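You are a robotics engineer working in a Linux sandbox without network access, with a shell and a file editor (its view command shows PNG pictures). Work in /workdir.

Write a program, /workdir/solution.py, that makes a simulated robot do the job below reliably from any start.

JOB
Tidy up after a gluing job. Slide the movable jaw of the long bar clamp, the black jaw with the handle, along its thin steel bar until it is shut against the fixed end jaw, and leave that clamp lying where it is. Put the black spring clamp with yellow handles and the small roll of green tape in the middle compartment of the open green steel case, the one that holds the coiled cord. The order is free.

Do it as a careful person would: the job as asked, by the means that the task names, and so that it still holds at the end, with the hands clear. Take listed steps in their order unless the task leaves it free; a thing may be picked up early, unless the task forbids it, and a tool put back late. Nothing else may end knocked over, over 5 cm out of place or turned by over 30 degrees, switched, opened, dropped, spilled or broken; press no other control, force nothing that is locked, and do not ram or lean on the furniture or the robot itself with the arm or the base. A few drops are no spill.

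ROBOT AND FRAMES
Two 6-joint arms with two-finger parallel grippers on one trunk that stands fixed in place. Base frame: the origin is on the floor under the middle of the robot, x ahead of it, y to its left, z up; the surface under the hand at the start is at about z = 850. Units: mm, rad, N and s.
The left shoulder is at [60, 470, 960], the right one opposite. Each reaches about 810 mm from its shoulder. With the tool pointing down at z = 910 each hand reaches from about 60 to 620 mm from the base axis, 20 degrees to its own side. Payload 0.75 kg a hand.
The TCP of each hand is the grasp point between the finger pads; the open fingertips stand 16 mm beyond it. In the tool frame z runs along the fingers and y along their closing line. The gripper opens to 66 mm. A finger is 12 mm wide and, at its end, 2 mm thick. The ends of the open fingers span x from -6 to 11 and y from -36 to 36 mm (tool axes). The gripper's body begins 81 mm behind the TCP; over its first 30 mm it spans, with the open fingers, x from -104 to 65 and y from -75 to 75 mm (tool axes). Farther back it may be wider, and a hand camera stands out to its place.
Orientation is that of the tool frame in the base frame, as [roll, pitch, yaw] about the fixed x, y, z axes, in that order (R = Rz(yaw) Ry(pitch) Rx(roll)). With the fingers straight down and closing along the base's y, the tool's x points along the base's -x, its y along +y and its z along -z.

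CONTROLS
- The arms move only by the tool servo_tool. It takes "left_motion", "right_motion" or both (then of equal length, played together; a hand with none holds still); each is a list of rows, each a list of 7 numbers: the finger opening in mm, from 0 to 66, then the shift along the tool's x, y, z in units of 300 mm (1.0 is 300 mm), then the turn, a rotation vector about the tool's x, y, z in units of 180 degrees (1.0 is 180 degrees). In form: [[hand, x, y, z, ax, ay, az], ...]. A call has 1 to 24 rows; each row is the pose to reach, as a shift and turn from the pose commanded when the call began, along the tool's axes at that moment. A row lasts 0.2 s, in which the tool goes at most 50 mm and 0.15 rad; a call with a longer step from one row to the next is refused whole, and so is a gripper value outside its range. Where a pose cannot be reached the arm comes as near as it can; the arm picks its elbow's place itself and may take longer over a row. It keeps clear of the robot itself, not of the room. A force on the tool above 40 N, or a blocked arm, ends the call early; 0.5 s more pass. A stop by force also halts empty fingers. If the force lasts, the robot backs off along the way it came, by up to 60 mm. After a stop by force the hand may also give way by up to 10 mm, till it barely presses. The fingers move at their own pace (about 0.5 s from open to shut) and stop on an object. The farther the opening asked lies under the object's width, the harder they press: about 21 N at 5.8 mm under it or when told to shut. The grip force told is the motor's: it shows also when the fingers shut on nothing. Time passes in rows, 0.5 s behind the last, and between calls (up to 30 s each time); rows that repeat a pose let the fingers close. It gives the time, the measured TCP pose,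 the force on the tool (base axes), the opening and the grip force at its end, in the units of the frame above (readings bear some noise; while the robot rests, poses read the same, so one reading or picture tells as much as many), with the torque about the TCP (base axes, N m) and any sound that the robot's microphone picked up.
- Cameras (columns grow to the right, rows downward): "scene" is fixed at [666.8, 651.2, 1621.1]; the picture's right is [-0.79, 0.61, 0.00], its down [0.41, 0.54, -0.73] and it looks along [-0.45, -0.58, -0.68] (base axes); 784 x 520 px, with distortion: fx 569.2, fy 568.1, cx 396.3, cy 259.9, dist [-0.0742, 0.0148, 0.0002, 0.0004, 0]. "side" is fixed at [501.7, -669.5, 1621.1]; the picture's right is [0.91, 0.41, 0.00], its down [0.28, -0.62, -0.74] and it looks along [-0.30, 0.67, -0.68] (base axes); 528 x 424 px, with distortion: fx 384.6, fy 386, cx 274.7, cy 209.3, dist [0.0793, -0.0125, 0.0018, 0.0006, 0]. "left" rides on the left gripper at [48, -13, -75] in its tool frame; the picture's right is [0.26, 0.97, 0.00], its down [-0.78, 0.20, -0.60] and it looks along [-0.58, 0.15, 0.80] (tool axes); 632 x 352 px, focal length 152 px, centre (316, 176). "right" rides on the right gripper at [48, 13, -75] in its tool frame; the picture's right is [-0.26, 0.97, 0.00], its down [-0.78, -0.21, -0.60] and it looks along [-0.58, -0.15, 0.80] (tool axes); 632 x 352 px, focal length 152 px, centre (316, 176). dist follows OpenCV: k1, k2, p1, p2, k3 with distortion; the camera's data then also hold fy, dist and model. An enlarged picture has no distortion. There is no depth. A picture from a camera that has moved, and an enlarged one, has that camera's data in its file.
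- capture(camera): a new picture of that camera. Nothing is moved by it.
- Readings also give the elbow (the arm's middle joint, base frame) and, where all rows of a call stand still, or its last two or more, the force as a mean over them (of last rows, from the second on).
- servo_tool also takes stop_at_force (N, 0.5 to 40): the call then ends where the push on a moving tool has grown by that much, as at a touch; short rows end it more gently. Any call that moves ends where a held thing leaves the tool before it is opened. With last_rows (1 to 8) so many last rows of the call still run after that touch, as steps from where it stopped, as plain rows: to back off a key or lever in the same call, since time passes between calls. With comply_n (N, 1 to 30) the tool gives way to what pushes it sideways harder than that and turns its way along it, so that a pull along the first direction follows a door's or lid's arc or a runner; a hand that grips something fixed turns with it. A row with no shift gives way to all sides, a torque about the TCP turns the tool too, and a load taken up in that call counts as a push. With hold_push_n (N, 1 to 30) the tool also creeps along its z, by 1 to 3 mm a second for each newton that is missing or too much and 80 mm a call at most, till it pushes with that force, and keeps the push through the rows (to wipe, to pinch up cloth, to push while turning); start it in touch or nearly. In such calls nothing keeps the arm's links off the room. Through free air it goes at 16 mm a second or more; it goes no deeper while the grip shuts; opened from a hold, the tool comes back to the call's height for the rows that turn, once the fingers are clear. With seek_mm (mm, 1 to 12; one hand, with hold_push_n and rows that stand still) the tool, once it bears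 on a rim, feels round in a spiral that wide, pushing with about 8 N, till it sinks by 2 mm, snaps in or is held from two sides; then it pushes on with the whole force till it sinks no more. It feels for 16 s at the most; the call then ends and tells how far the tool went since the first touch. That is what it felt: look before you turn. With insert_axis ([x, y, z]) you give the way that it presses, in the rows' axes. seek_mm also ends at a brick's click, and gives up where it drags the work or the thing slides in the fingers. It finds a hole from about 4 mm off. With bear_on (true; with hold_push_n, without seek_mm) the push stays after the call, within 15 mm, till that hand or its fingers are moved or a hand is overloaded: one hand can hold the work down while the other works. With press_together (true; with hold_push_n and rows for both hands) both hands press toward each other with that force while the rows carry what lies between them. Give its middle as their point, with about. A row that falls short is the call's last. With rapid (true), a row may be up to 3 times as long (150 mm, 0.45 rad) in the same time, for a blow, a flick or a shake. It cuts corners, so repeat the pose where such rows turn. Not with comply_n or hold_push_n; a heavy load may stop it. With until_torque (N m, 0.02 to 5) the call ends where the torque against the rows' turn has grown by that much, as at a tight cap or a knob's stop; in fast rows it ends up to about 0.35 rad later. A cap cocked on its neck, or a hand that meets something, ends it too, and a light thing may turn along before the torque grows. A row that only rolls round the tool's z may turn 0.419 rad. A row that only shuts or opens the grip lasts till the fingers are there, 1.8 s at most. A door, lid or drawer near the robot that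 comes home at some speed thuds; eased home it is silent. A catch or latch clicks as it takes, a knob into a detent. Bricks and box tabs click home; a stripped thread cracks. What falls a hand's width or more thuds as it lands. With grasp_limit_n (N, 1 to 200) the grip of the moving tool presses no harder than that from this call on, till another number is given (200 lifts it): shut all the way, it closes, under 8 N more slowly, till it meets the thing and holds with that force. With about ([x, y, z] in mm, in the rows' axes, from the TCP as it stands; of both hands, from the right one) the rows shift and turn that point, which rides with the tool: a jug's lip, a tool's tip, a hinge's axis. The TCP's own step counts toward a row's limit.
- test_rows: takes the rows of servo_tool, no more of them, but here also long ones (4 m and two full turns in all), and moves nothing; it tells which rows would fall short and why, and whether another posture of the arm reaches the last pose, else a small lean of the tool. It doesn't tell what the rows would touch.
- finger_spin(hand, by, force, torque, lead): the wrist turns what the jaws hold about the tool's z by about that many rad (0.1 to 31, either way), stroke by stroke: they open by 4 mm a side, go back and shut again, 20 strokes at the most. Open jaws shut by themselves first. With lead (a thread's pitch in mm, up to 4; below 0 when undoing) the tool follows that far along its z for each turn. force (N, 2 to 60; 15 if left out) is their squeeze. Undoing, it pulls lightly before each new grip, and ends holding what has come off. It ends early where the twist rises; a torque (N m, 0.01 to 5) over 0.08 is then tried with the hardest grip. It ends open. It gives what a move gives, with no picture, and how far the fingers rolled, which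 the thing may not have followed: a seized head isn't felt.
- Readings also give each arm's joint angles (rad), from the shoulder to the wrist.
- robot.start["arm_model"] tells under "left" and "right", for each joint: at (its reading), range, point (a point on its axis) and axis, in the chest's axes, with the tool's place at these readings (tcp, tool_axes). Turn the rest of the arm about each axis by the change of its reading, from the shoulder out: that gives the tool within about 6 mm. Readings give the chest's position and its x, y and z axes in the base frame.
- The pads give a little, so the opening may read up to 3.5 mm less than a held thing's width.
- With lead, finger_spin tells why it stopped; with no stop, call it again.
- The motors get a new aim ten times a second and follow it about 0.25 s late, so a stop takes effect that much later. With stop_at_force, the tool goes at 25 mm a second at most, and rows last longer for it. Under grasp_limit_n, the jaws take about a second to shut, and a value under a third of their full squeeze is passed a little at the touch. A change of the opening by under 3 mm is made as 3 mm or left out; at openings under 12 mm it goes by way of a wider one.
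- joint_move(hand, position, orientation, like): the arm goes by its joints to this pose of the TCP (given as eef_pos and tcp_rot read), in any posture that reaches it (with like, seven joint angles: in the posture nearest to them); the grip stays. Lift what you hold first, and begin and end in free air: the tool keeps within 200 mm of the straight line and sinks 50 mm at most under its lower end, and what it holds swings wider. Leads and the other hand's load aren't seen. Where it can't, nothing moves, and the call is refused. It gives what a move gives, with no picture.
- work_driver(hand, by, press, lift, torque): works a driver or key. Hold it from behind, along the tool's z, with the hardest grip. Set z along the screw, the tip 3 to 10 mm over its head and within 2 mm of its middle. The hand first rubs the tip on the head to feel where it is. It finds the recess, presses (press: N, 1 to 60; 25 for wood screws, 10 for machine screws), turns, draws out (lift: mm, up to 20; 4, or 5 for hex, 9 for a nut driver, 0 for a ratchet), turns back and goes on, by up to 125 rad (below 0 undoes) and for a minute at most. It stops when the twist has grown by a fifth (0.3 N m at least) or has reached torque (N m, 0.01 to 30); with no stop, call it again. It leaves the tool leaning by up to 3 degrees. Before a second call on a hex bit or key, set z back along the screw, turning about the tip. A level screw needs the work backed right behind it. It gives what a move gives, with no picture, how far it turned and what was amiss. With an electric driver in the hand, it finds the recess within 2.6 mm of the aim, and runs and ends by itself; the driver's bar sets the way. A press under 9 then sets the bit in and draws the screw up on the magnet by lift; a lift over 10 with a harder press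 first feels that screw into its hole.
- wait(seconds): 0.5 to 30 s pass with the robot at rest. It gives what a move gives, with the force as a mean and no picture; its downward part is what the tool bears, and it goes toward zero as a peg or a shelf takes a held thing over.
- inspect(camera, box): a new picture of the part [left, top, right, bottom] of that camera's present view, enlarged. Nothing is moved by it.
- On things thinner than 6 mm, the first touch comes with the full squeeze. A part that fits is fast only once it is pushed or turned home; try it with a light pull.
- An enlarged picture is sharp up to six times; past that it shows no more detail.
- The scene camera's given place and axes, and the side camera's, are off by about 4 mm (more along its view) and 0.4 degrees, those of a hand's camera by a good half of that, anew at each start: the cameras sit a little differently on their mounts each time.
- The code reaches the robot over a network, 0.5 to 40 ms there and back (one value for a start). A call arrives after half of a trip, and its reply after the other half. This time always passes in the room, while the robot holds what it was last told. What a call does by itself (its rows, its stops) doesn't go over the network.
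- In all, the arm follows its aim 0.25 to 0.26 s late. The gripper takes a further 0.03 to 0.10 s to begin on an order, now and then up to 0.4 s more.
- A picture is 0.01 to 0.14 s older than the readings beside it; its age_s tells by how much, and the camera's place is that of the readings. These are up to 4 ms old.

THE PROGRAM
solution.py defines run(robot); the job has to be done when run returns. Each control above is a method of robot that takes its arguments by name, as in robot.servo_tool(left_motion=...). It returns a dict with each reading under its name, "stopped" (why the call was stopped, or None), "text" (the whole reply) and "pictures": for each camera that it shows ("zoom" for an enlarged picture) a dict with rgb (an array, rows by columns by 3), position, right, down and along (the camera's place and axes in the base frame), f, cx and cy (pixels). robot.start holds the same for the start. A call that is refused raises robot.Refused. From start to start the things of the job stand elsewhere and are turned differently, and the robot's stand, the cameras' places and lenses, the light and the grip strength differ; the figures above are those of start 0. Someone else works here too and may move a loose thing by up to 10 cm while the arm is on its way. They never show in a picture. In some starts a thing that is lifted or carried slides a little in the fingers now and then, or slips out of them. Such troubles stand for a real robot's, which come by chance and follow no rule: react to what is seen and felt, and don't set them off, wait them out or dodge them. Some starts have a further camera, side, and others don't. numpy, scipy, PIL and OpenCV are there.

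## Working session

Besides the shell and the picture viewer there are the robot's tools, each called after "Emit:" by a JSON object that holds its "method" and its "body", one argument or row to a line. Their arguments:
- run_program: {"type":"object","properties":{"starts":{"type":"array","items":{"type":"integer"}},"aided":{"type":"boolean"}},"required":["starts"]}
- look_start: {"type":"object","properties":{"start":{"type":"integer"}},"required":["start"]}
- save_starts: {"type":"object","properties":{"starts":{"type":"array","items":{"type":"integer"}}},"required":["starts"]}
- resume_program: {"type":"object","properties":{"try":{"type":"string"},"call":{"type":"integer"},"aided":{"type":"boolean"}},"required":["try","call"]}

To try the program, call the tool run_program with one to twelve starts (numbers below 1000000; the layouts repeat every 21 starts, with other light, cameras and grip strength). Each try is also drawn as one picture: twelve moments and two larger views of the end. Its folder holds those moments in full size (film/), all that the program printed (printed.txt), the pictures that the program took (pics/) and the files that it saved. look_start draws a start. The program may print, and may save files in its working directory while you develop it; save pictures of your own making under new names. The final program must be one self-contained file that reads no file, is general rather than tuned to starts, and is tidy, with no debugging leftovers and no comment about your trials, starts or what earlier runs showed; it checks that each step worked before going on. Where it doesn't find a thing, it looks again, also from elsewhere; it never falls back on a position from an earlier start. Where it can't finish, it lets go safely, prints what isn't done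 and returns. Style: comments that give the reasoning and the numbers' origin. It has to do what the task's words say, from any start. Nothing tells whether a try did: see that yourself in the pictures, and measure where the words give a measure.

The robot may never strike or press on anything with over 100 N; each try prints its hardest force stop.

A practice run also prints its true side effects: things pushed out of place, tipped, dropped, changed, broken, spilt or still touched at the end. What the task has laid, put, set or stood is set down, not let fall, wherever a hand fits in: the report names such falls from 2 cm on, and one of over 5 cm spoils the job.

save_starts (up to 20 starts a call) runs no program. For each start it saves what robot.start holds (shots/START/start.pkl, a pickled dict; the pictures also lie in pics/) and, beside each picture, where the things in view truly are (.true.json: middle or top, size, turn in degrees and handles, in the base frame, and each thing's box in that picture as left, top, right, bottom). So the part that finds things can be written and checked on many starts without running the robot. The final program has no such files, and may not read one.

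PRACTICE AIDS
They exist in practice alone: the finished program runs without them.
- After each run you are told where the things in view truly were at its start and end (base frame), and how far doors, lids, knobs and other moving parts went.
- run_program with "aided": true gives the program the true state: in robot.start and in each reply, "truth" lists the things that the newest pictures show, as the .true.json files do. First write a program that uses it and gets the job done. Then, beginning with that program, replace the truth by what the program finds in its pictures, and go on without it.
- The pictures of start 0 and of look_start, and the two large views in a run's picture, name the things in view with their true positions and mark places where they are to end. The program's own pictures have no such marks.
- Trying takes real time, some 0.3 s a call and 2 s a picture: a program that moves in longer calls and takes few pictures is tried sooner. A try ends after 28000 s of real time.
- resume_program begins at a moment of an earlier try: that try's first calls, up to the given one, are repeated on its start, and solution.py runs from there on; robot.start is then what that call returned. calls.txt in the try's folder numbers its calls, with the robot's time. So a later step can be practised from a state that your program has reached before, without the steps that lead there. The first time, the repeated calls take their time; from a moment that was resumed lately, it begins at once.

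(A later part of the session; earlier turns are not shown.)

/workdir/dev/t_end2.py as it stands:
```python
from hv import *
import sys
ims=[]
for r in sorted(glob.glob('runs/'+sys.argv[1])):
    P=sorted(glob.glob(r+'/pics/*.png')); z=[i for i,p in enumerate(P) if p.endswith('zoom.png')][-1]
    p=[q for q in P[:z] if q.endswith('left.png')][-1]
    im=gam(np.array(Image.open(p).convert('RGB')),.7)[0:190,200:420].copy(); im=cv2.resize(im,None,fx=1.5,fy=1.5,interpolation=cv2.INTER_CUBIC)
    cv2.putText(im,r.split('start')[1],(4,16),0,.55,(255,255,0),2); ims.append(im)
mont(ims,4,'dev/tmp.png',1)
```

Emit:
{"method": "run_program", "body": {
  "starts": [2016,2018,2020,2024,2026,2027,2030,2031,2034,2022,2017,2036],
  "aided": false
}}

```text
start 2016: the program ran to its end; ended at 162 s after 152 calls; force stops 0; side effects: none; picture: runs/022_start2016/film.png
truly, at the start (base frame, mm): bar clamp jaw middle [330.0, -299.0, 864.0], slid to 100.0 (shut -35.0, open 300.0); spring clamp middle [474.0, 34.0, 862.0], turned -110.0 degrees; steel case middle bay top [367.0, 355.0, 854.0], turned -90.0 degrees; insulating tape middle [351.0, 42.0, 859.0], turned -125.0 degrees; steel drill case latch middle [254.0, 200.0, 902.0], turned to 172.0 degrees (shut 0.0, open 172.0); square battery catch middle [332.0, 177.0, 883.0], turned to -0.0 degrees (shut 0.0, open 7.0); square battery middle [351.0, 216.0, 883.0], turned 90.0 degrees; steel case handle middle [229.0, 347.0, 897.0], turned to 28.2 degrees (shut 0.0, open 85.0); old cordless drill middle [456.0, 255.0, 883.0], turned 90.0 degrees; old cordless drill trigger middle [463.0, 254.0, 883.0], slid to -0.0 (shut 0.0, open 8.0); bar clamp middle [308.0, -284.0, 864.0], turned 0.0 degrees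; box charger plug middle [445.0, 305.0, 871.0], turned -174.0 degrees; box charger cord middle [365.0, 375.0, 871.0]; sanding block middle [580.0, -150.0, 865.0], turned -10.0 degrees; steel drill case middle [406.0, 350.0, 896.0], turned -90.0 degrees; old cordless drill chuck middle [508.0, 362.0, 882.0], turned to 0.4 degrees (shut 0.0, open 360.0)
truly, at the end (base frame, mm): bar clamp jaw middle [332.0, -437.0, 864.0], slid to -35.0 (shut -35.0, open 300.0); spring clamp middle [350.0, 342.0, 877.0], turned 9.0 degrees; steel case middle bay top [367.0, 355.0, 854.0], turned -90.0 degrees; insulating tape middle [370.0, 396.0, 873.0], turned -168.0 degrees; steel drill case latch middle [254.0, 200.0, 902.0], turned to 172.0 degrees (shut 0.0, open 172.0); steel case handle middle [229.0, 347.0, 897.0], turned to 28.3 degrees (shut 0.0, open 85.0); square battery middle [351.0, 216.0, 883.0], turned 90.0 degrees; box charger cord middle [366.0, 376.0, 870.0]; bar clamp middle [308.0, -287.0, 860.0], turned 1.0 degrees; steel drill case middle [406.0, 350.0, 896.0], turned -90.0 degrees; box charger plug middle [446.0, 305.0, 871.0], turned 159.0 degrees; old cordless drill trigger middle [463.0, 254.0, 883.0], slid to -0.0 (shut 0.0, open 8.0); old cordless drill middle [456.0, 255.0, 883.0], turned 90.0 degrees; box charger middle [387.0, 492.0, 903.0], turned -90.0 degrees
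truly, parts that move: bar clamp jaw slides from -35 (shut) to 300 (open) mm: 100 at the start, -35 to 100.1 on the way, -35 at the end; steel drill case latch turns from 0 (shut) to 172 (open) degrees: 172 at the start, 172 to 172 on the way, 172 at the end; square battery catch turns from 0 (shut) to 7 (open) degrees: -0 at the start, -0 to -0 on the way, -0 at the end; steel case handle turns from 0 (shut) to 85 (open) degrees: 28.2 at the start, 28.2 to 28.3 on the way, 28.3 at the end; old cordless drill trigger slides from 0 (shut) to 8 (open) mm: -0 at the start, -0 to -0 on the way, -0 at the end; old cordless drill chuck turns from 0 (shut) to 360 (open) degrees: 0.4 at the start, 0.4 to 0.4 on the way, 0.4 at the end; steel drill case latch turns from 0 (shut) to 172 (open) degrees: 172 at the start, 172 to 172 on the way, 172 at the end; steel drill case latch turns from 0 (shut) to 172 (open) degrees: 172 at the start, 172 to 172 on the way, 172 at the end

start 2018: the program ran to its end; ended at 157 s after 146 calls; force stops 0; side effects: none; picture: runs/022_start2018/film.png
truly, at the start (base frame, mm): bar clamp jaw middle [330.0, -250.0, 864.0], slid to 100.0 (shut -35.0, open 300.0); spring clamp middle [537.0, 103.0, 862.0], turned -63.0 degrees; steel case middle bay top [367.0, 405.0, 854.0], turned -90.0 degrees; insulating tape middle [394.0, 115.0, 859.0], turned -118.0 degrees; steel drill case latch middle [254.0, 250.0, 902.0], turned to 172.0 degrees (shut 0.0, open 172.0); square battery catch middle [332.0, 227.0, 883.0], turned to -0.0 degrees (shut 0.0, open 7.0); square battery middle [351.0, 266.0, 883.0], turned 90.0 degrees; old cordless drill middle [456.0, 305.0, 883.0], turned 90.0 degrees; old cordless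 drill trigger middle [463.0, 304.0, 883.0], slid to -0.0 (shut 0.0, open 8.0); steel case handle middle [229.0, 397.0, 897.0], turned to 28.2 degrees (shut 0.0, open 85.0); box charger plug middle [446.0, 355.0, 871.0], turned -174.0 degrees; bar clamp middle [308.0, -234.0, 864.0], turned 0.0 degrees; box charger cord middle [365.0, 425.0, 871.0]; steel drill case middle [406.0, 400.0, 896.0], turned -90.0 degrees; old cordless drill chuck middle [508.0, 412.0, 882.0], turned to 0.4 degrees (shut 0.0, open 360.0); steel drill case lid middle [634.0, 400.0, 1060.0], turned to 121.0 degrees (shut 0.0, open 121.0)
truly, at the end (base frame, mm): bar clamp jaw middle [332.0, -388.0, 864.0], slid to -35.0 (shut -35.0, open 300.0); spring clamp middle [346.0, 393.0, 876.0], turned 8.0 degrees; steel case middle bay top [367.0, 405.0, 854.0], turned -90.0 degrees; insulating tape middle [375.0, 447.0, 872.0], turned -163.0 degrees; steel drill case latch middle [254.0, 250.0, 902.0], turned to 172.0 degrees (shut 0.0, open 172.0); steel case handle middle [229.0, 397.0, 897.0], turned to 28.3 degrees (shut 0.0, open 85.0); square battery middle [351.0, 266.0, 883.0], turned 90.0 degrees; bar clamp middle [309.0, -237.0, 860.0], turned 1.0 degrees; box charger cord middle [366.0, 426.0, 870.0]; steel drill case latch middle [254.0, 550.0, 902.0], turned to 172.0 degrees (shut 0.0, open 172.0); box charger plug middle [445.0, 355.0, 871.0], turned 104.0 degrees; old cordless drill trigger middle [463.0, 304.0, 883.0], slid to -0.0 (shut 0.0, open 8.0); steel drill case middle [406.0, 400.0, 896.0], turned -90.0 degrees; old cordless drill middle [456.0, 305.0, 883.0], turned 90.0 degrees; box charger middle [388.0, 542.0, 903.0], turned -90.0 degrees
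truly, parts that move: bar clamp jaw slides from -35 (shut) to 300 (open) mm: 100 at the start, -35 to 100 on the way, -35 at the end; steel drill case latch turns from 0 (shut) to 172 (open) degrees: 172 at the start, 172 to 172 on the way, 172 at the end; square battery catch turns from 0 (shut) to 7 (open) degrees: -0 at the start, -0 to -0 on the way, -0 at the end; old cordless drill trigger slides from 0 (shut) to 8 (open) mm: -0 at the start, -0 to -0 on the way, -0 at the end; steel case handle turns from 0 (shut) to 85 (open) degrees: 28.2 at the start, 28.2 to 28.3 on the way, 28.3 at the end; old cordless drill chuck turns from 0 (shut) to 360 (open) degrees: 0.4 at the start, 0.4 to 0.4 on the way, 0.4 at the end; steel drill case lid turns from 0 (shut) to 121 (open) degrees: 121 at the start, 121 to 121 on the way, 121 at the end; steel drill case latch turns from 0 (shut) to 172 (open) degrees: 172 at the start, 172 to 172 on the way, 172 at the end

start 2020: the program ran to its end; ended at 193 s after 166 calls; force stops 0; side effects: none; picture: runs/022_start2020/film.png
truly, at the start (base frame, mm): bar clamp jaw middle [380.0, -299.0, 864.0], slid to 100.0 (shut -35.0, open 300.0); spring clamp middle [548.0, -32.0, 862.0], turned 180.0 degrees; steel case middle bay top [417.0, 355.0, 854.0], turned -90.0 degrees; insulating tape middle [433.0, 77.0, 859.0], turned -145.0 degrees; steel drill case latch middle [304.0, 200.0, 902.0], turned to 172.0 degrees (shut 0.0, open 172.0); square battery catch middle [382.0, 177.0, 883.0], turned to -0.0 degrees (shut 0.0, open 7.0); square battery middle [401.0, 216.0, 883.0], turned 90.0 degrees; steel case handle middle [279.0, 347.0, 897.0], turned to 28.2 degrees (shut 0.0, open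 85.0); bar clamp middle [358.0, -284.0, 864.0], turned 0.0 degrees; old cordless drill middle [506.0, 255.0, 883.0], turned 90.0 degrees; old cordless drill trigger middle [513.0, 254.0, 883.0], slid to -0.0 (shut 0.0, open 8.0); box charger plug middle [495.0, 305.0, 871.0], turned -174.0 degrees; box charger cord middle [415.0, 375.0, 871.0]; steel drill case middle [456.0, 350.0, 896.0], turned -90.0 degrees; sanding block middle [630.0, -150.0, 865.0], turned -10.0 degrees
truly, at the end (base frame, mm): bar clamp jaw middle [378.0, -438.0, 864.0], slid to -35.0 (shut -35.0, open 300.0); spring clamp middle [399.0, 343.0, 881.0], turned 6.0 degrees; steel case middle bay top [417.0, 355.0, 854.0], turned -90.0 degrees; insulating tape middle [421.0, 394.0, 873.0], turned -28.0 degrees; steel drill case latch middle [304.0, 200.0, 902.0], turned to 172.0 degrees (shut 0.0, open 172.0); steel case handle middle [279.0, 347.0, 897.0], turned to 28.4 degrees (shut 0.0, open 85.0); square battery middle [401.0, 216.0, 883.0], turned 90.0 degrees; steel drill case latch middle [304.0, 500.0, 902.0], turned to 172.0 degrees (shut 0.0, open 172.0); bar clamp middle [354.0, -288.0, 860.0], turned 0.0 degrees; box charger cord middle [417.0, 375.0, 871.0]; steel drill case middle [456.0, 350.0, 896.0], turned -90.0 degrees; box charger plug middle [496.0, 305.0, 871.0], turned -73.0 degrees; box charger middle [437.0, 492.0, 903.0], turned -90.0 degrees
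truly, parts that move: bar clamp jaw slides from -35 (shut) to 300 (open) mm: 100 at the start, -35 to 100.1 on the way, -35 at the end; steel drill case latch turns from 0 (shut) to 172 (open) degrees: 172 at the start, 172 to 172 on the way, 172 at the end; square battery catch turns from 0 (shut) to 7 (open) degrees: -0 at the start, -0 to -0 on the way, -0 at the end; steel case handle turns from 0 (shut) to 85 (open) degrees: 28.2 at the start, 28.2 to 28.4 on the way, 28.4 at the end; old cordless drill trigger slides from 0 (shut) to 8 (open) mm: -0 at the start, -0 to -0 on the way, -0 at the end; steel drill case latch turns from 0 (shut) to 172 (open) degrees: 172 at the start, 172 to 172 on the way, 172 at the end; steel drill case latch turns from 0 (shut) to 172 (open) degrees: 172 at the start, 172 to 172 on the way, 172 at the end; old cordless drill chuck turns from 0 (shut) to 360 (open) degrees: 0.4 at the start, 0.4 to 0.4 on the way, 0.4 at the end
Setback: the tape isn't where it was.

start 2024: the program ran to its end; ended at 169 s after 150 calls; force stops 0; side effects: none; picture: runs/022_start2024/film.png
truly, at the start (base frame, mm): bar clamp jaw middle [330.0, -300.0, 864.0], slid to 100.0 (shut -35.0, open 300.0); spring clamp middle [469.0, 43.0, 862.0], turned 39.0 degrees; steel case middle bay top [367.0, 355.0, 854.0], turned -90.0 degrees; insulating tape middle [279.0, -19.0, 859.0], turned -6.0 degrees; steel drill case latch middle [254.0, 200.0, 902.0], turned to 172.0 degrees (shut 0.0, open 172.0); square battery catch middle [332.0, 177.0, 883.0], turned to -0.0 degrees (shut 0.0, open 7.0); square battery middle [351.0, 216.0, 883.0], turned 90.0 degrees; old cordless drill middle [456.0, 255.0, 883.0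], turned 90.0 degrees; old cordless drill trigger middle [463.0, 254.0, 883.0], slid to -0.0 (shut 0.0, open 8.0); steel case handle middle [229.0, 347.0, 897.0], turned to 28.2 degrees (shut 0.0, open 85.0); bar clamp middle [308.0, -284.0, 864.0], turned 0.0 degrees; box charger plug middle [446.0, 305.0, 871.0], turned -174.0 degrees; box charger cord middle [365.0, 375.0, 871.0]; sanding block middle [580.0, -150.0, 865.0], turned -10.0 degrees; steel drill case middle [406.0, 350.0, 896.0], turned -90.0 degrees; old cordless drill chuck middle [508.0, 362.0, 882.0], turned to 0.4 degrees (shut 0.0, open 360.0)
truly, at the end (base frame, mm): bar clamp jaw middle [331.0, -438.0, 864.0], slid to -35.0 (shut -35.0, open 300.0); spring clamp middle [348.0, 351.0, 884.0], turned 4.0 degrees; steel case middle bay top [367.0, 355.0, 854.0], turned -90.0 degrees; insulating tape middle [384.0, 405.0, 869.0], turned -8.0 degrees; steel drill case latch middle [254.0, 200.0, 902.0], turned to 172.0 degrees (shut 0.0, open 172.0); steel case handle middle [229.0, 347.0, 897.0], turned to 28.5 degrees (shut 0.0, open 85.0); square battery middle [351.0, 216.0, 883.0], turned 90.0 degrees; bar clamp middle [306.0, -288.0, 860.0], turned 1.0 degrees; box charger cord middle [367.0, 374.0, 870.0]; steel drill case middle [406.0, 350.0, 896.0], turned -90.0 degrees; box charger plug middle [446.0, 305.0, 871.0], turned 103.0 degrees; old cordless drill trigger middle [463.0, 254.0, 883.0], slid to -0.0 (shut 0.0, open 8.0); old cordless drill middle [456.0, 255.0, 883.0], turned 90.0 degrees; box charger middle [388.0, 492.0, 903.0], turned -90.0 degrees; old cordless drill chuck middle [508.0, 362.0, 882.0], turned to 0.4 degrees (shut 0.0, open 360.0)
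truly, parts that move: bar clamp jaw slides from -35 (shut) to 300 (open) mm: 100 at the start, -35 to 100.1 on the way, -35 at the end; steel drill case latch turns from 0 (shut) to 172 (open) degrees: 172 at the start, 172 to 172 on the way, 172 at the end; square battery catch turns from 0 (shut) to 7 (open) degrees: -0 at the start, -0 to -0 on the way, -0 at the end; old cordless drill trigger slides from 0 (shut) to 8 (open) mm: -0 at the start, -0 to -0 on the way, -0 at the end; steel case handle turns from 0 (shut) to 85 (open) degrees: 28.2 at the start, 28.2 to 28.5 on the way, 28.5 at the end; old cordless drill chuck turns from 0 (shut) to 360 (open) degrees: 0.4 at the start, 0.4 to 0.4 on the way, 0.4 at the end; steel drill case latch turns from 0 (shut) to 172 (open) degrees: 172 at the start, 172 to 172 on the way, 172 at the end; steel drill case latch turns from 0 (shut) to 172 (open) degrees: 172 at the start, 172 to 172 on the way, 172 at the end

start 2026: the program ran to its end; ended at 162 s after 153 calls; force stops 0; side effects: none; picture: runs/022_start2026/film.png
truly, at the start (base frame, mm): bar clamp jaw middle [330.0, -300.0, 864.0], slid to 100.0 (shut -35.0, open 300.0); spring clamp middle [466.0, 31.0, 862.0], turned -56.0 degrees; steel case middle bay top [367.0, 355.0, 854.0], turned -90.0 degrees; insulating tape middle [347.0, 79.0, 859.0], turned -2.0 degrees; steel drill case latch middle [254.0, 200.0, 902.0], turned to 172.0 degrees (shut 0.0, open 172.0); square battery catch middle [332.0, 177.0, 883.0], turned to -0.0 degrees (shut 0.0, open 7.0); square battery middle [351.0, 216.0, 883.0], turned 90.0 degrees; old cordless drill middle [456.0, 255.0, 883.0], turned 90.0 degrees; old cordless drill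 trigger middle [463.0, 254.0, 883.0], slid to -0.0 (shut 0.0, open 8.0); steel case handle middle [229.0, 347.0, 897.0], turned to 28.2 degrees (shut 0.0, open 85.0); bar clamp middle [308.0, -284.0, 864.0], turned 0.0 degrees; box charger plug middle [446.0, 305.0, 871.0], turned -174.0 degrees; sanding block middle [580.0, -150.0, 865.0], turned -10.0 degrees; box charger cord middle [365.0, 375.0, 871.0]; steel drill case middle [406.0, 350.0, 896.0], turned -90.0 degrees; old cordless drill chuck middle [508.0, 362.0, 882.0], turned to 0.4 degrees (shut 0.0, open 360.0)
truly, at the end (base frame, mm): bar clamp jaw middle [332.0, -436.0, 864.0], slid to -35.0 (shut -35.0, open 300.0); spring clamp middle [346.0, 348.0, 880.0], turned 6.0 degrees; steel case middle bay top [367.0, 355.0, 854.0], turned -90.0 degrees; insulating tape middle [372.0, 400.0, 872.0], turned -51.0 degrees; steel drill case latch middle [254.0, 200.0, 902.0], turned to 172.0 degrees (shut 0.0, open 172.0); steel case handle middle [229.0, 347.0, 897.0], turned to 28.2 degrees (shut 0.0, open 85.0); square battery middle [351.0, 216.0, 883.0], turned 90.0 degrees; bar clamp middle [307.0, -286.0, 860.0], turned 1.0 degrees; box charger cord middle [365.0, 376.0, 870.0]; steel drill case middle [406.0, 350.0, 896.0], turned -90.0 degrees; box charger plug middle [446.0, 305.0, 871.0], turned 143.0 degrees; old cordless drill trigger middle [463.0, 254.0, 883.0], slid to -0.0 (shut 0.0, open 8.0); old cordless drill middle [456.0, 255.0, 883.0], turned 90.0 degrees; box charger middle [388.0, 492.0, 903.0], turned -90.0 degrees
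truly, parts that move: bar clamp jaw slides from -35 (shut) to 300 (open) mm: 100 at the start, -35 to 100 on the way, -35 at the end; steel drill case latch turns from 0 (shut) to 172 (open) degrees: 172 at the start, 172 to 172 on the way, 172 at the end; square battery catch turns from 0 (shut) to 7 (open) degrees: -0 at the start, -0 to -0 on the way, -0 at the end; old cordless drill trigger slides from 0 (shut) to 8 (open) mm: -0 at the start, -0 to -0 on the way, -0 at the end; steel case handle turns from 0 (shut) to 85 (open) degrees: 28.2 at the start, 28.2 to 28.2 on the way, 28.2 at the end; old cordless drill chuck turns from 0 (shut) to 360 (open) degrees: 0.4 at the start, 0.4 to 0.4 on the way, 0.4 at the end; steel drill case latch turns from 0 (shut) to 172 (open) degrees: 172 at the start, 172 to 172 on the way, 172 at the end; steel drill case latch turns from 0 (shut) to 172 (open) degrees: 172 at the start, 172 to 172 on the way, 172 at the end

start 2027: the program ran to its end; ended at 173 s after 151 calls; force stops 0; side effects: none; picture: runs/022_start2027/film.png
truly, at the start (base frame, mm): bar clamp jaw middle [330.0, -299.0, 864.0], slid to 100.0 (shut -35.0, open 300.0); spring clamp middle [453.0, 4.0, 862.0], turned -136.0 degrees; steel case middle bay top [367.0, 355.0, 854.0], turned -90.0 degrees; insulating tape middle [286.0, 100.0, 859.0], turned 86.0 degrees; steel drill case latch middle [254.0, 200.0, 902.0], turned to 172.0 degrees (shut 0.0, open 172.0); square battery catch middle [332.0, 177.0, 883.0], turned to -0.0 degrees (shut 0.0, open 7.0); square battery middle [351.0, 216.0, 883.0], turned 90.0 degrees; old cordless drill middle [456.0, 255.0, 883.0], turned 90.0 degrees; old cordless drill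 trigger middle [463.0, 254.0, 883.0], slid to -0.0 (shut 0.0, open 8.0); bar clamp middle [308.0, -284.0, 864.0], turned 0.0 degrees; steel case handle middle [229.0, 347.0, 897.0], turned to 28.2 degrees (shut 0.0, open 85.0); box charger plug middle [445.0, 305.0, 871.0], turned -174.0 degrees; sanding block middle [580.0, -150.0, 865.0], turned -10.0 degrees; box charger cord middle [365.0, 375.0, 871.0]; steel drill case middle [406.0, 350.0, 896.0], turned -90.0 degrees; old cordless drill chuck middle [508.0, 362.0, 882.0], turned to 0.4 degrees (shut 0.0, open 360.0)
truly, at the end (base frame, mm): bar clamp jaw middle [330.0, -437.0, 864.0], slid to -35.0 (shut -35.0, open 300.0); spring clamp middle [349.0, 342.0, 881.0], turned 5.0 degrees; steel case middle bay top [367.0, 355.0, 854.0], turned -90.0 degrees; insulating tape middle [375.0, 391.0, 872.0], turned -96.0 degrees; steel drill case latch middle [254.0, 200.0, 902.0], turned to 172.0 degrees (shut 0.0, open 172.0); steel case handle middle [229.0, 347.0, 897.0], turned to 28.3 degrees (shut 0.0, open 85.0); square battery middle [351.0, 216.0, 883.0], turned 90.0 degrees; bar clamp middle [305.0, -287.0, 860.0], turned 1.0 degrees; box charger cord middle [368.0, 373.0, 870.0]; steel drill case middle [406.0, 350.0, 896.0], turned -90.0 degrees; box charger plug middle [446.0, 305.0, 871.0], turned -101.0 degrees; old cordless drill trigger middle [463.0, 254.0, 883.0], slid to -0.0 (shut 0.0, open 8.0); old cordless drill middle [456.0, 255.0, 883.0], turned 90.0 degrees; box charger middle [387.0, 492.0, 903.0], turned -90.0 degrees
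truly, parts that move: bar clamp jaw slides from -35 (shut) to 300 (open) mm: 100 at the start, -35 to 100 on the way, -35 at the end; steel drill case latch turns from 0 (shut) to 172 (open) degrees: 172 at the start, 172 to 172 on the way, 172 at the end; square battery catch turns from 0 (shut) to 7 (open) degrees: -0 at the start, -0 to -0 on the way, -0 at the end; old cordless drill trigger slides from 0 (shut) to 8 (open) mm: -0 at the start, -0 to -0 on the way, -0 at the end; steel case handle turns from 0 (shut) to 85 (open) degrees: 28.2 at the start, 28.2 to 28.3 on the way, 28.3 at the end; old cordless drill chuck turns from 0 (shut) to 360 (open) degrees: 0.4 at the start, 0.4 to 0.4 on the way, 0.4 at the end; steel drill case latch turns from 0 (shut) to 172 (open) degrees: 172 at the start, 172 to 172 on the way, 172 at the end; steel drill case latch turns from 0 (shut) to 172 (open) degrees: 172 at the start, 172 to 172 on the way, 172 at the end

start 2030: the program ran to its end; ended at 177 s after 163 calls; force stops 0; side effects: none; picture: runs/022_start2030/film.png
truly, at the start (base frame, mm): bar clamp jaw middle [330.0, -300.0, 864.0], slid to 100.0 (shut -35.0, open 300.0); spring clamp middle [480.0, 15.0, 862.0], turned -98.0 degrees; steel case middle bay top [367.0, 355.0, 854.0], turned -90.0 degrees; insulating tape middle [289.0, 84.0, 859.0], turned -88.0 degrees; steel drill case latch middle [254.0, 200.0, 902.0], turned to 172.0 degrees (shut 0.0, open 172.0); square battery catch middle [332.0, 177.0, 883.0], turned to -0.0 degrees (shut 0.0, open 7.0); square battery middle [351.0, 216.0, 883.0], turned 90.0 degrees; steel case handle middle [229.0, 347.0, 897.0], turned to 28.2 degrees (shut 0.0, open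 85.0); old cordless drill middle [456.0, 255.0, 883.0], turned 90.0 degrees; old cordless drill trigger middle [463.0, 254.0, 883.0], slid to -0.0 (shut 0.0, open 8.0); box charger plug middle [446.0, 305.0, 871.0], turned -174.0 degrees; box charger cord middle [365.0, 375.0, 871.0]; bar clamp middle [308.0, -284.0, 864.0], turned 0.0 degrees; steel drill case middle [406.0, 350.0, 896.0], turned -90.0 degrees; sanding block middle [580.0, -150.0, 865.0], turned -10.0 degrees; old cordless drill chuck middle [508.0, 362.0, 882.0], turned to 0.4 degrees (shut 0.0, open 360.0)
truly, at the end (base frame, mm): bar clamp jaw middle [330.0, -438.0, 864.0], slid to -35.0 (shut -35.0, open 300.0); spring clamp middle [345.0, 341.0, 882.0], turned 7.0 degrees; steel case middle bay top [367.0, 355.0, 854.0], turned -90.0 degrees; insulating tape middle [373.0, 389.0, 872.0], turned -138.0 degrees; steel drill case latch middle [254.0, 200.0, 902.0], turned to 172.0 degrees (shut 0.0, open 172.0); steel case handle middle [229.0, 347.0, 897.0], turned to 28.3 degrees (shut 0.0, open 85.0); square battery middle [351.0, 216.0, 883.0], turned 90.0 degrees; bar clamp middle [306.0, -287.0, 860.0], turned 1.0 degrees; box charger cord middle [366.0, 375.0, 871.0]; steel drill case middle [406.0, 350.0, 896.0], turned -90.0 degrees; box charger plug middle [446.0, 305.0, 871.0], turned -120.0 degrees; old cordless drill trigger middle [463.0, 254.0, 883.0], slid to -0.0 (shut 0.0, open 8.0); box charger middle [388.0, 492.0, 903.0], turned -90.0 degrees; old cordless drill middle [456.0, 255.0, 883.0], turned 90.0 degrees
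truly, parts that move: bar clamp jaw slides from -35 (shut) to 300 (open) mm: 100 at the start, -35 to 100.1 on the way, -35 at the end; steel drill case latch turns from 0 (shut) to 172 (open) degrees: 172 at the start, 172 to 172 on the way, 172 at the end; square battery catch turns from 0 (shut) to 7 (open) degrees: -0 at the start, -0 to -0 on the way, -0 at the end; steel case handle turns from 0 (shut) to 85 (open) degrees: 28.2 at the start, 28.2 to 28.3 on the way, 28.3 at the end; old cordless drill trigger slides from 0 (shut) to 8 (open) mm: -0 at the start, -0 to -0 on the way, -0 at the end; old cordless drill chuck turns from 0 (shut) to 360 (open) degrees: 0.4 at the start, 0.4 to 0.4 on the way, 0.4 at the end; steel drill case latch turns from 0 (shut) to 172 (open) degrees: 172 at the start, 172 to 172 on the way, 172 at the end; steel drill case latch turns from 0 (shut) to 172 (open) degrees: 172 at the start, 172 to 172 on the way, 172 at the end

start 2031: the program ran to its end; ended at 136 s after 125 calls; force stops 0; side effects: none; picture: runs/022_start2031/film.png
truly, at the start (base frame, mm): bar clamp jaw middle [330.0, -249.0, 864.0], slid to 100.0 (shut -35.0, open 300.0); spring clamp middle [522.0, 99.0, 862.0], turned -90.0 degrees; steel case middle bay top [367.0, 405.0, 854.0], turned -90.0 degrees; insulating tape middle [437.0, 37.0, 859.0], turned 38.0 degrees; steel drill case latch middle [254.0, 250.0, 902.0], turned to 172.0 degrees (shut 0.0, open 172.0); square battery catch middle [332.0, 227.0, 883.0], turned to -0.0 degrees (shut 0.0, open 7.0); square battery middle [351.0, 266.0, 883.0], turned 90.0 degrees; old cordless drill middle [456.0, 305.0, 883.0], turned 90.0 degrees; bar clamp middle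 [308.0, -234.0, 864.0], turned 0.0 degrees; old cordless drill trigger middle [463.0, 304.0, 883.0], slid to -0.0 (shut 0.0, open 8.0); steel case handle middle [229.0, 397.0, 897.0], turned to 28.2 degrees (shut 0.0, open 85.0); box charger plug middle [445.0, 355.0, 871.0], turned -174.0 degrees; box charger cord middle [365.0, 425.0, 871.0]; sanding block middle [580.0, -100.0, 865.0], turned -10.0 degrees; steel drill case middle [406.0, 400.0, 896.0], turned -90.0 degrees
truly, at the end (base frame, mm): bar clamp jaw middle [332.0, -388.0, 864.0], slid to -35.0 (shut -35.0, open 300.0); spring clamp middle [350.0, 396.0, 878.0], turned 6.0 degrees; steel case middle bay top [367.0, 405.0, 854.0], turned -90.0 degrees; insulating tape middle [362.0, 444.0, 872.0], turned 69.0 degrees; steel drill case latch middle [254.0, 250.0, 902.0], turned to 172.0 degrees (shut 0.0, open 172.0); steel case handle middle [229.0, 397.0, 897.0], turned to 28.2 degrees (shut 0.0, open 85.0); square battery middle [351.0, 266.0, 883.0], turned 90.0 degrees; bar clamp middle [308.0, -238.0, 860.0], turned 1.0 degrees; box charger cord middle [368.0, 427.0, 870.0]; box charger plug middle [446.0, 355.0, 871.0], turned 135.0 degrees; old cordless drill trigger middle [463.0, 304.0, 883.0], slid to -0.0 (shut 0.0, open 8.0); old cordless drill middle [456.0, 305.0, 883.0], turned 90.0 degrees; steel drill case middle [406.0, 400.0, 896.0], turned -90.0 degrees; box charger middle [387.0, 542.0, 903.0], turned -90.0 degrees
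truly, parts that move: bar clamp jaw slides from -35 (shut) to 300 (open) mm: 100 at the start, -35 to 100.1 on the way, -35 at the end; steel drill case latch turns from 0 (shut) to 172 (open) degrees: 172 at the start, 172 to 172 on the way, 172 at the end; square battery catch turns from 0 (shut) to 7 (open) degrees: -0 at the start, -0 to -0 on the way, -0 at the end; old cordless drill trigger slides from 0 (shut) to 8 (open) mm: -0 at the start, -0 to -0 on the way, -0 at the end; steel case handle turns from 0 (shut) to 85 (open) degrees: 28.2 at the start, 28.2 to 28.2 on the way, 28.2 at the end; steel drill case latch turns from 0 (shut) to 172 (open) degrees: 172 at the start, 172 to 172 on the way, 172 at the end; steel drill case latch turns from 0 (shut) to 172 (open) degrees: 172 at the start, 172 to 172 on the way, 172 at the end; old cordless drill chuck turns from 0 (shut) to 360 (open) degrees: 0.4 at the start, 0.4 to 0.4 on the way, 0.4 at the end

start 2034: the program ran to its end; ended at 167 s after 165 calls; force stops 0; side effects: none; picture: runs/022_start2034/film.png
truly, at the start (base frame, mm): bar clamp jaw middle [380.0, -249.0, 864.0], slid to 100.0 (shut -35.0, open 300.0); spring clamp middle [572.0, 52.0, 862.0], turned -26.0 degrees; steel case middle bay top [417.0, 405.0, 854.0], turned -90.0 degrees; insulating tape middle [418.0, 87.0, 859.0], turned -95.0 degrees; steel drill case latch middle [304.0, 250.0, 902.0], turned to 172.0 degrees (shut 0.0, open 172.0); square battery middle [401.0, 266.0, 883.0], turned 90.0 degrees; steel case handle middle [279.0, 397.0, 897.0], turned to 28.2 degrees (shut 0.0, open 85.0); bar clamp middle [358.0, -234.0, 864.0], turned 0.0 degrees; old cordless drill middle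 [506.0, 305.0, 883.0], turned 90.0 degrees; old cordless drill trigger middle [513.0, 304.0, 883.0], slid to -0.0 (shut 0.0, open 8.0); box charger plug middle [495.0, 355.0, 871.0], turned -174.0 degrees; box charger cord middle [415.0, 425.0, 871.0]; steel drill case middle [456.0, 400.0, 896.0], turned -90.0 degrees
truly, at the end (base frame, mm): bar clamp jaw middle [379.0, -389.0, 864.0], slid to -35.0 (shut -35.0, open 300.0); spring clamp middle [398.0, 400.0, 885.0], turned 0.0 degrees; steel case middle bay top [417.0, 405.0, 854.0], turned -90.0 degrees; insulating tape middle [425.0, 454.0, 878.0], turned -145.0 degrees; steel drill case latch middle [304.0, 250.0, 902.0], turned to 172.0 degrees (shut 0.0, open 172.0); steel case handle middle [279.0, 397.0, 897.0], turned to 28.3 degrees (shut 0.0, open 85.0); square battery middle [401.0, 266.0, 883.0], turned 90.0 degrees; bar clamp middle [357.0, -238.0, 860.0], turned 0.0 degrees; steel drill case latch middle [304.0, 550.0, 902.0], turned to 172.0 degrees (shut 0.0, open 172.0); box charger cord middle [419.0, 426.0, 869.0]; box charger plug middle [497.0, 355.0, 871.0], turned -168.0 degrees; steel drill case middle [456.0, 400.0, 896.0], turned -90.0 degrees; old cordless drill trigger middle [513.0, 304.0, 883.0], slid to -0.0 (shut 0.0, open 8.0); old cordless drill middle [506.0, 305.0, 883.0], turned 90.0 degrees
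truly, parts that move: bar clamp jaw slides from -35 (shut) to 300 (open) mm: 100 at the start, -35 to 100 on the way, -35 at the end; steel drill case latch turns from 0 (shut) to 172 (open) degrees: 172 at the start, 172 to 172 on the way, 172 at the end; steel case handle turns from 0 (shut) to 85 (open) degrees: 28.2 at the start, 28.2 to 28.3 on the way, 28.3 at the end; old cordless drill trigger slides from 0 (shut) to 8 (open) mm: -0 at the start, -0 to -0 on the way, -0 at the end; steel drill case latch turns from 0 (shut) to 172 (open) degrees: 172 at the start, 172 to 172 on the way, 172 at the end; steel drill case latch turns from 0 (shut) to 172 (open) degrees: 172 at the start, 172 to 172 on the way, 172 at the end; old cordless drill chuck turns from 0 (shut) to 360 (open) degrees: 0.4 at the start, 0.4 to 0.4 on the way, 0.4 at the end; steel drill case lid turns from 0 (shut) to 121 (open) degrees: 121 at the start, 121 to 121 on the way, 121 at the end

start 2022: the program ran to its end; ended at 205 s after 183 calls; force stops 0; side effects: none; picture: runs/022_start2022/film.png
truly, at the start (base frame, mm): bar clamp jaw middle [330.0, -250.0, 864.0], slid to 100.0 (shut -35.0, open 300.0); spring clamp middle [474.0, 114.0, 862.0], turned 152.0 degrees; steel case middle bay top [367.0, 405.0, 854.0], turned -90.0 degrees; insulating tape middle [313.0, 126.0, 859.0], turned -160.0 degrees; steel drill case latch middle [254.0, 250.0, 902.0], turned to 172.0 degrees (shut 0.0, open 172.0); square battery catch middle [332.0, 227.0, 883.0], turned to -0.0 degrees (shut 0.0, open 7.0); square battery middle [351.0, 266.0, 883.0], turned 90.0 degrees; bar clamp middle [308.0, -234.0, 864.0], turned 0.0 degrees; steel case handle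 middle [229.0, 397.0, 897.0], turned to 28.2 degrees (shut 0.0, open 85.0); old cordless drill middle [456.0, 305.0, 883.0], turned 90.0 degrees; old cordless drill trigger middle [463.0, 304.0, 883.0], slid to -0.0 (shut 0.0, open 8.0); box charger plug middle [446.0, 355.0, 871.0], turned -174.0 degrees; sanding block middle [580.0, -100.0, 865.0], turned -10.0 degrees; box charger cord middle [365.0, 425.0, 871.0]; steel drill case middle [406.0, 400.0, 896.0], turned -90.0 degrees
truly, at the end (base frame, mm): bar clamp jaw middle [330.0, -388.0, 864.0], slid to -35.0 (shut -35.0, open 300.0); spring clamp middle [355.0, 401.0, 886.0], turned 2.0 degrees; steel case middle bay top [367.0, 405.0, 854.0], turned -90.0 degrees; insulating tape middle [373.0, 453.0, 871.0], turned 164.0 degrees; steel drill case latch middle [254.0, 250.0, 902.0], turned to 172.0 degrees (shut 0.0, open 172.0); steel case handle middle [229.0, 397.0, 897.0], turned to 28.2 degrees (shut 0.0, open 85.0); square battery middle [351.0, 266.0, 883.0], turned 90.0 degrees; bar clamp middle [307.0, -237.0, 860.0], turned 0.0 degrees; box charger cord middle [366.0, 424.0, 868.0]; old cordless drill trigger middle [463.0, 304.0, 883.0], slid to -0.0 (shut 0.0, open 8.0); box charger plug middle [446.0, 354.0, 871.0], turned 172.0 degrees; old cordless drill middle [456.0, 305.0, 883.0], turned 90.0 degrees; steel drill case middle [406.0, 400.0, 896.0], turned -90.0 degrees
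truly, parts that move: bar clamp jaw slides from -35 (shut) to 300 (open) mm: 100 at the start, -35 to 100.1 on the way, -35 at the end; steel drill case latch turns from 0 (shut) to 172 (open) degrees: 172 at the start, 172 to 172 on the way, 172 at the end; square battery catch turns from 0 (shut) to 7 (open) degrees: -0 at the start, -0 to -0 on the way, -0 at the end; steel case handle turns from 0 (shut) to 85 (open) degrees: 28.2 at the start, 28.2 to 28.2 on the way, 28.2 at the end; old cordless drill trigger slides from 0 (shut) to 8 (open) mm: -0 at the start, -0 to -0 on the way, -0 at the end; steel drill case latch turns from 0 (shut) to 172 (open) degrees: 172 at the start, 172 to 172 on the way, 172 at the end; steel drill case latch turns from 0 (shut) to 172 (open) degrees: 172 at the start, 172 to 172 on the way, 172 at the end; old cordless drill chuck turns from 0 (shut) to 360 (open) degrees: 0.4 at the start, 0.4 to 0.4 on the way, 0.4 at the end
Setback: the tape lies elsewhere now.
Setback: the left hand was stopped, as the held thing left the tool.

start 2017: the program ran to its end; ended at 168 s after 155 calls; force stops 0; side effects: none; picture: runs/022_start2017/film.png
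truly, at the start (base frame, mm): bar clamp jaw middle [330.0, -249.0, 864.0], slid to 100.0 (shut -35.0, open 300.0); spring clamp middle [558.0, 96.0, 862.0], turned -74.0 degrees; steel case middle bay top [367.0, 405.0, 854.0], turned -90.0 degrees; insulating tape middle [387.0, 68.0, 859.0], turned 145.0 degrees; steel drill case latch middle [254.0, 250.0, 902.0], turned to 172.0 degrees (shut 0.0, open 172.0); square battery middle [351.0, 266.0, 883.0], turned 90.0 degrees; old cordless drill middle [456.0, 305.0, 883.0], turned 90.0 degrees; old cordless drill trigger middle [463.0, 304.0, 883.0], slid to -0.0 (shut 0.0, open 8.0); bar clamp middle [308.0, -234.0, 864.0], turned 0.0 degrees; steel case handle middle [229.0, 397.0, 897.0], turned to 28.2 degrees (shut 0.0, open 85.0); box charger plug middle [445.0, 355.0, 871.0], turned -174.0 degrees; sanding block middle [580.0, -100.0, 865.0], turned -10.0 degrees; box charger cord middle [365.0, 425.0, 871.0]; steel drill case middle [406.0, 400.0, 896.0], turned -90.0 degrees
truly, at the end (base frame, mm): bar clamp jaw middle [332.0, -387.0, 864.0], slid to -35.0 (shut -35.0, open 300.0); spring clamp middle [349.0, 390.0, 882.0], turned 6.0 degrees; steel case middle bay top [367.0, 405.0, 854.0], turned -90.0 degrees; insulating tape middle [372.0, 441.0, 872.0], turned 105.0 degrees; steel drill case latch middle [254.0, 250.0, 902.0], turned to 172.0 degrees (shut 0.0, open 172.0); steel case handle middle [229.0, 397.0, 897.0], turned to 28.3 degrees (shut 0.0, open 85.0); square battery middle [351.0, 266.0, 883.0], turned 90.0 degrees; bar clamp middle [308.0, -237.0, 860.0], turned 1.0 degrees; box charger cord middle [367.0, 426.0, 871.0]; steel drill case latch middle [254.0, 550.0, 902.0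], turned to 172.0 degrees (shut 0.0, open 172.0); box charger plug middle [446.0, 356.0, 871.0], turned -79.0 degrees; old cordless drill trigger middle [463.0, 304.0, 883.0], slid to -0.0 (shut 0.0, open 8.0); steel drill case middle [406.0, 400.0, 896.0], turned -90.0 degrees; old cordless drill middle [456.0, 305.0, 883.0], turned 90.0 degrees; box charger middle [387.0, 542.0, 903.0], turned -90.0 degrees
truly, parts that move: bar clamp jaw slides from -35 (shut) to 300 (open) mm: 100 at the start, -35 to 100 on the way, -35 at the end; steel drill case latch turns from 0 (shut) to 172 (open) degrees: 172 at the start, 172 to 172 on the way, 172 at the end; old cordless drill trigger slides from 0 (shut) to 8 (open) mm: -0 at the start, -0 to -0 on the way, -0 at the end; steel case handle turns from 0 (shut) to 85 (open) degrees: 28.2 at the start, 28.2 to 28.3 on the way, 28.3 at the end; steel drill case latch turns from 0 (shut) to 172 (open) degrees: 172 at the start, 172 to 172 on the way, 172 at the end; steel drill case latch turns from 0 (shut) to 172 (open) degrees: 172 at the start, 172 to 172 on the way, 172 at the end; old cordless drill chuck turns from 0 (shut) to 360 (open) degrees: 0.4 at the start, 0.4 to 0.4 on the way, 0.4 at the end; steel drill case lid turns from 0 (shut) to 121 (open) degrees: 121 at the start, 121 to 121 on the way, 121 at the end

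start 2036: the program ran to its end; ended at 197 s after 186 calls; force stops 0; side effects: none; picture: runs/022_start2036/film.png
truly, at the start (base frame, mm): bar clamp jaw middle [380.0, -249.0, 864.0], slid to 100.0 (shut -35.0, open 300.0); spring clamp middle [583.0, 149.0, 862.0], turned -1.0 degrees; steel case middle bay top [417.0, 405.0, 854.0], turned -90.0 degrees; insulating tape middle [378.0, 46.0, 859.0], turned -65.0 degrees; steel drill case latch middle [304.0, 250.0, 902.0], turned to 172.0 degrees (shut 0.0, open 172.0); square battery catch middle [382.0, 227.0, 883.0], turned to -0.0 degrees (shut 0.0, open 7.0); square battery middle [401.0, 266.0, 883.0], turned 90.0 degrees; steel case handle middle [279.0, 397.0, 897.0], turned to 28.2 degrees (shut 0.0, open 85.0); bar clamp middle [358.0, -234.0, 864.0], turned 0.0 degrees; old cordless drill middle [506.0, 305.0, 883.0], turned 90.0 degrees; old cordless drill trigger middle [513.0, 304.0, 883.0], slid to -0.0 (shut 0.0, open 8.0); box charger plug middle [495.0, 355.0, 871.0], turned -174.0 degrees; box charger cord middle [415.0, 425.0, 871.0]
truly, at the end (base frame, mm): bar clamp jaw middle [377.0, -394.0, 864.0], slid to -35.0 (shut -35.0, open 300.0); spring clamp middle [406.0, 400.0, 886.0], turned 3.0 degrees; steel case middle bay top [417.0, 405.0, 854.0], turned -90.0 degrees; insulating tape middle [427.0, 457.0, 870.0], turned -100.0 degrees; steel drill case latch middle [304.0, 250.0, 902.0], turned to 172.0 degrees (shut 0.0, open 172.0); steel case handle middle [279.0, 397.0, 897.0], turned to 28.4 degrees (shut 0.0, open 85.0); square battery middle [401.0, 266.0, 883.0], turned 90.0 degrees; bar clamp middle [352.0, -243.0, 860.0], turned 1.0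 degrees; box charger cord middle [414.0, 424.0, 868.0]; steel drill case middle [456.0, 400.0, 896.0], turned -90.0 degrees; box charger plug middle [497.0, 354.0, 871.0], turned 70.0 degrees
truly, parts that move: bar clamp jaw slides from -35 (shut) to 300 (open) mm: 100 at the start, -35 to 100.1 on the way, -35 at the end; steel drill case latch turns from 0 (shut) to 172 (open) degrees: 172 at the start, 172 to 172 on the way, 172 at the end; square battery catch turns from 0 (shut) to 7 (open) degrees: -0 at the start, -0 to -0 on the way, -0 at the end; steel case handle turns from 0 (shut) to 85 (open) degrees: 28.2 at the start, 28.2 to 28.4 on the way, 28.4 at the end; old cordless drill trigger slides from 0 (shut) to 8 (open) mm: -0 at the start, -0 to -0 on the way, -0 at the end; steel drill case latch turns from 0 (shut) to 172 (open) degrees: 172 at the start, 172 to 172 on the way, 172 at the end; steel drill case latch turns from 0 (shut) to 172 (open) degrees: 172 at the start, 172 to 172 on the way, 172 at the end; old cordless drill direction switch slides from 0 (shut) to 12 (open) mm: 0 at the start, 0 to 0 on the way, 0 at the end
```

```bash
cd /workdir && md5sum solution.py dev/final_022.py && ls runs | tail -15 && python3 dev/t_end2.py '022*' && ls -la dev/tmp.png
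```

```text
2ef32dc6eadc49367d9e28b4b3440b5d  solution.py
2ef32dc6eadc49367d9e28b4b3440b5d  dev/final_022.py
020_start1014
021_start1009
021_start1014
022_start2016
022_start2017
022_start2018
022_start2020
022_start2022
022_start2024
022_start2026
022_start2027
022_start2030
022_start2031
022_start2034
022_start2036
-rw-r--r-- 1 agent agent 1630633 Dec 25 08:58 dev/tmp.png
```

View /workdir/dev/tmp.png

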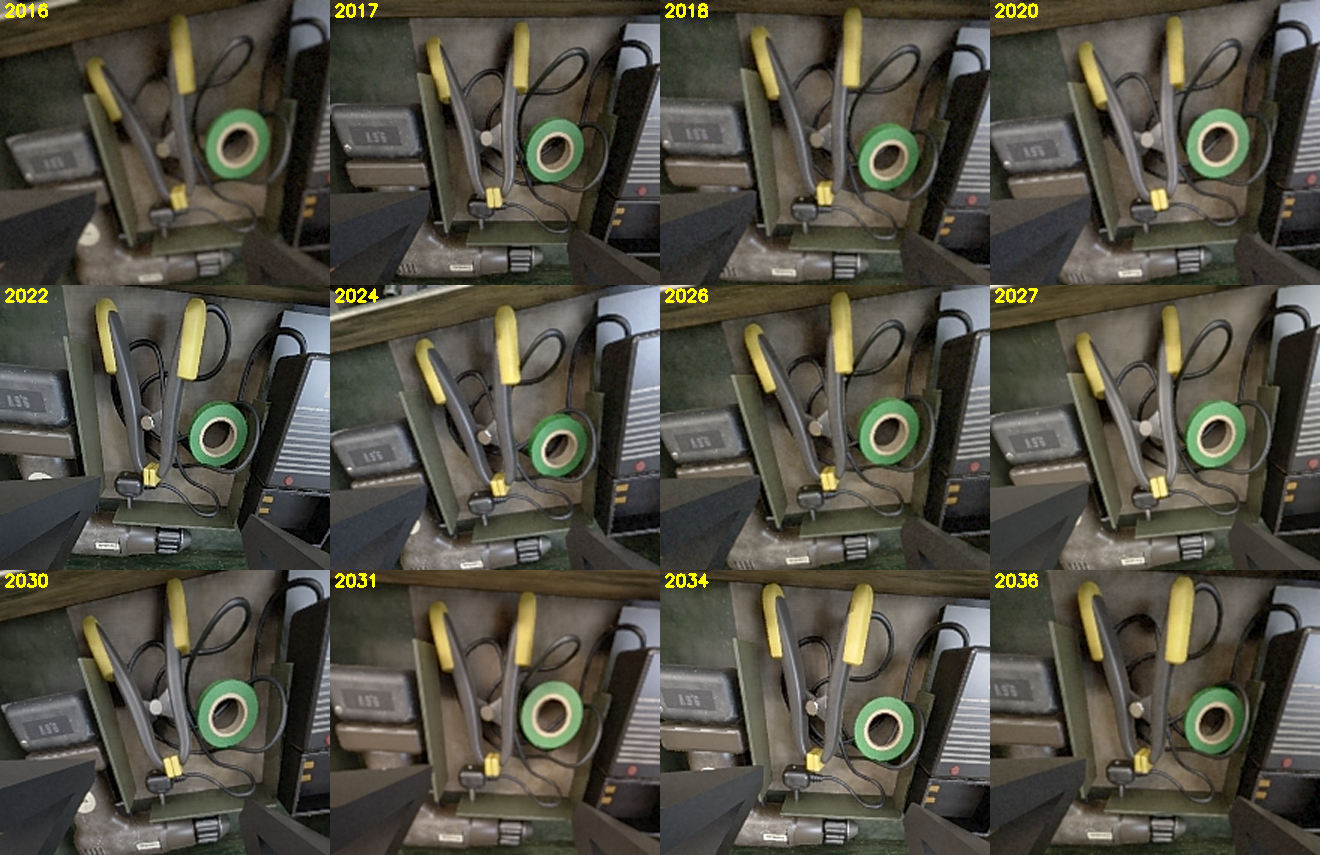

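```bash
cd /workdir && ls runs/022_start2022 && cat runs/022_start2022/printed.txt && echo ---- && cat runs/022_start2020/printed.txt && echo ---- && for d in runs/022*; do echo "== $d"; cat $d/printed.txt; done | head -150
```

```text
calls.txt
film
film.png
pics
printed.txt
solution.py
Setback: the tape lies elsewhere now.
Setback: the left hand was stopped, as the held thing left the tool.
----
Setback: the tape isn't where it was.
----
== runs/022_start2016
== runs/022_start2017
== runs/022_start2018
== runs/022_start2020
Setback: the tape isn't where it was.
== runs/022_start2022
Setback: the tape lies elsewhere now.
Setback: the left hand was stopped, as the held thing left the tool.
== runs/022_start2024
== runs/022_start2026
== runs/022_start2027
== runs/022_start2030
== runs/022_start2031
== runs/022_start2034
== runs/022_start2036
```

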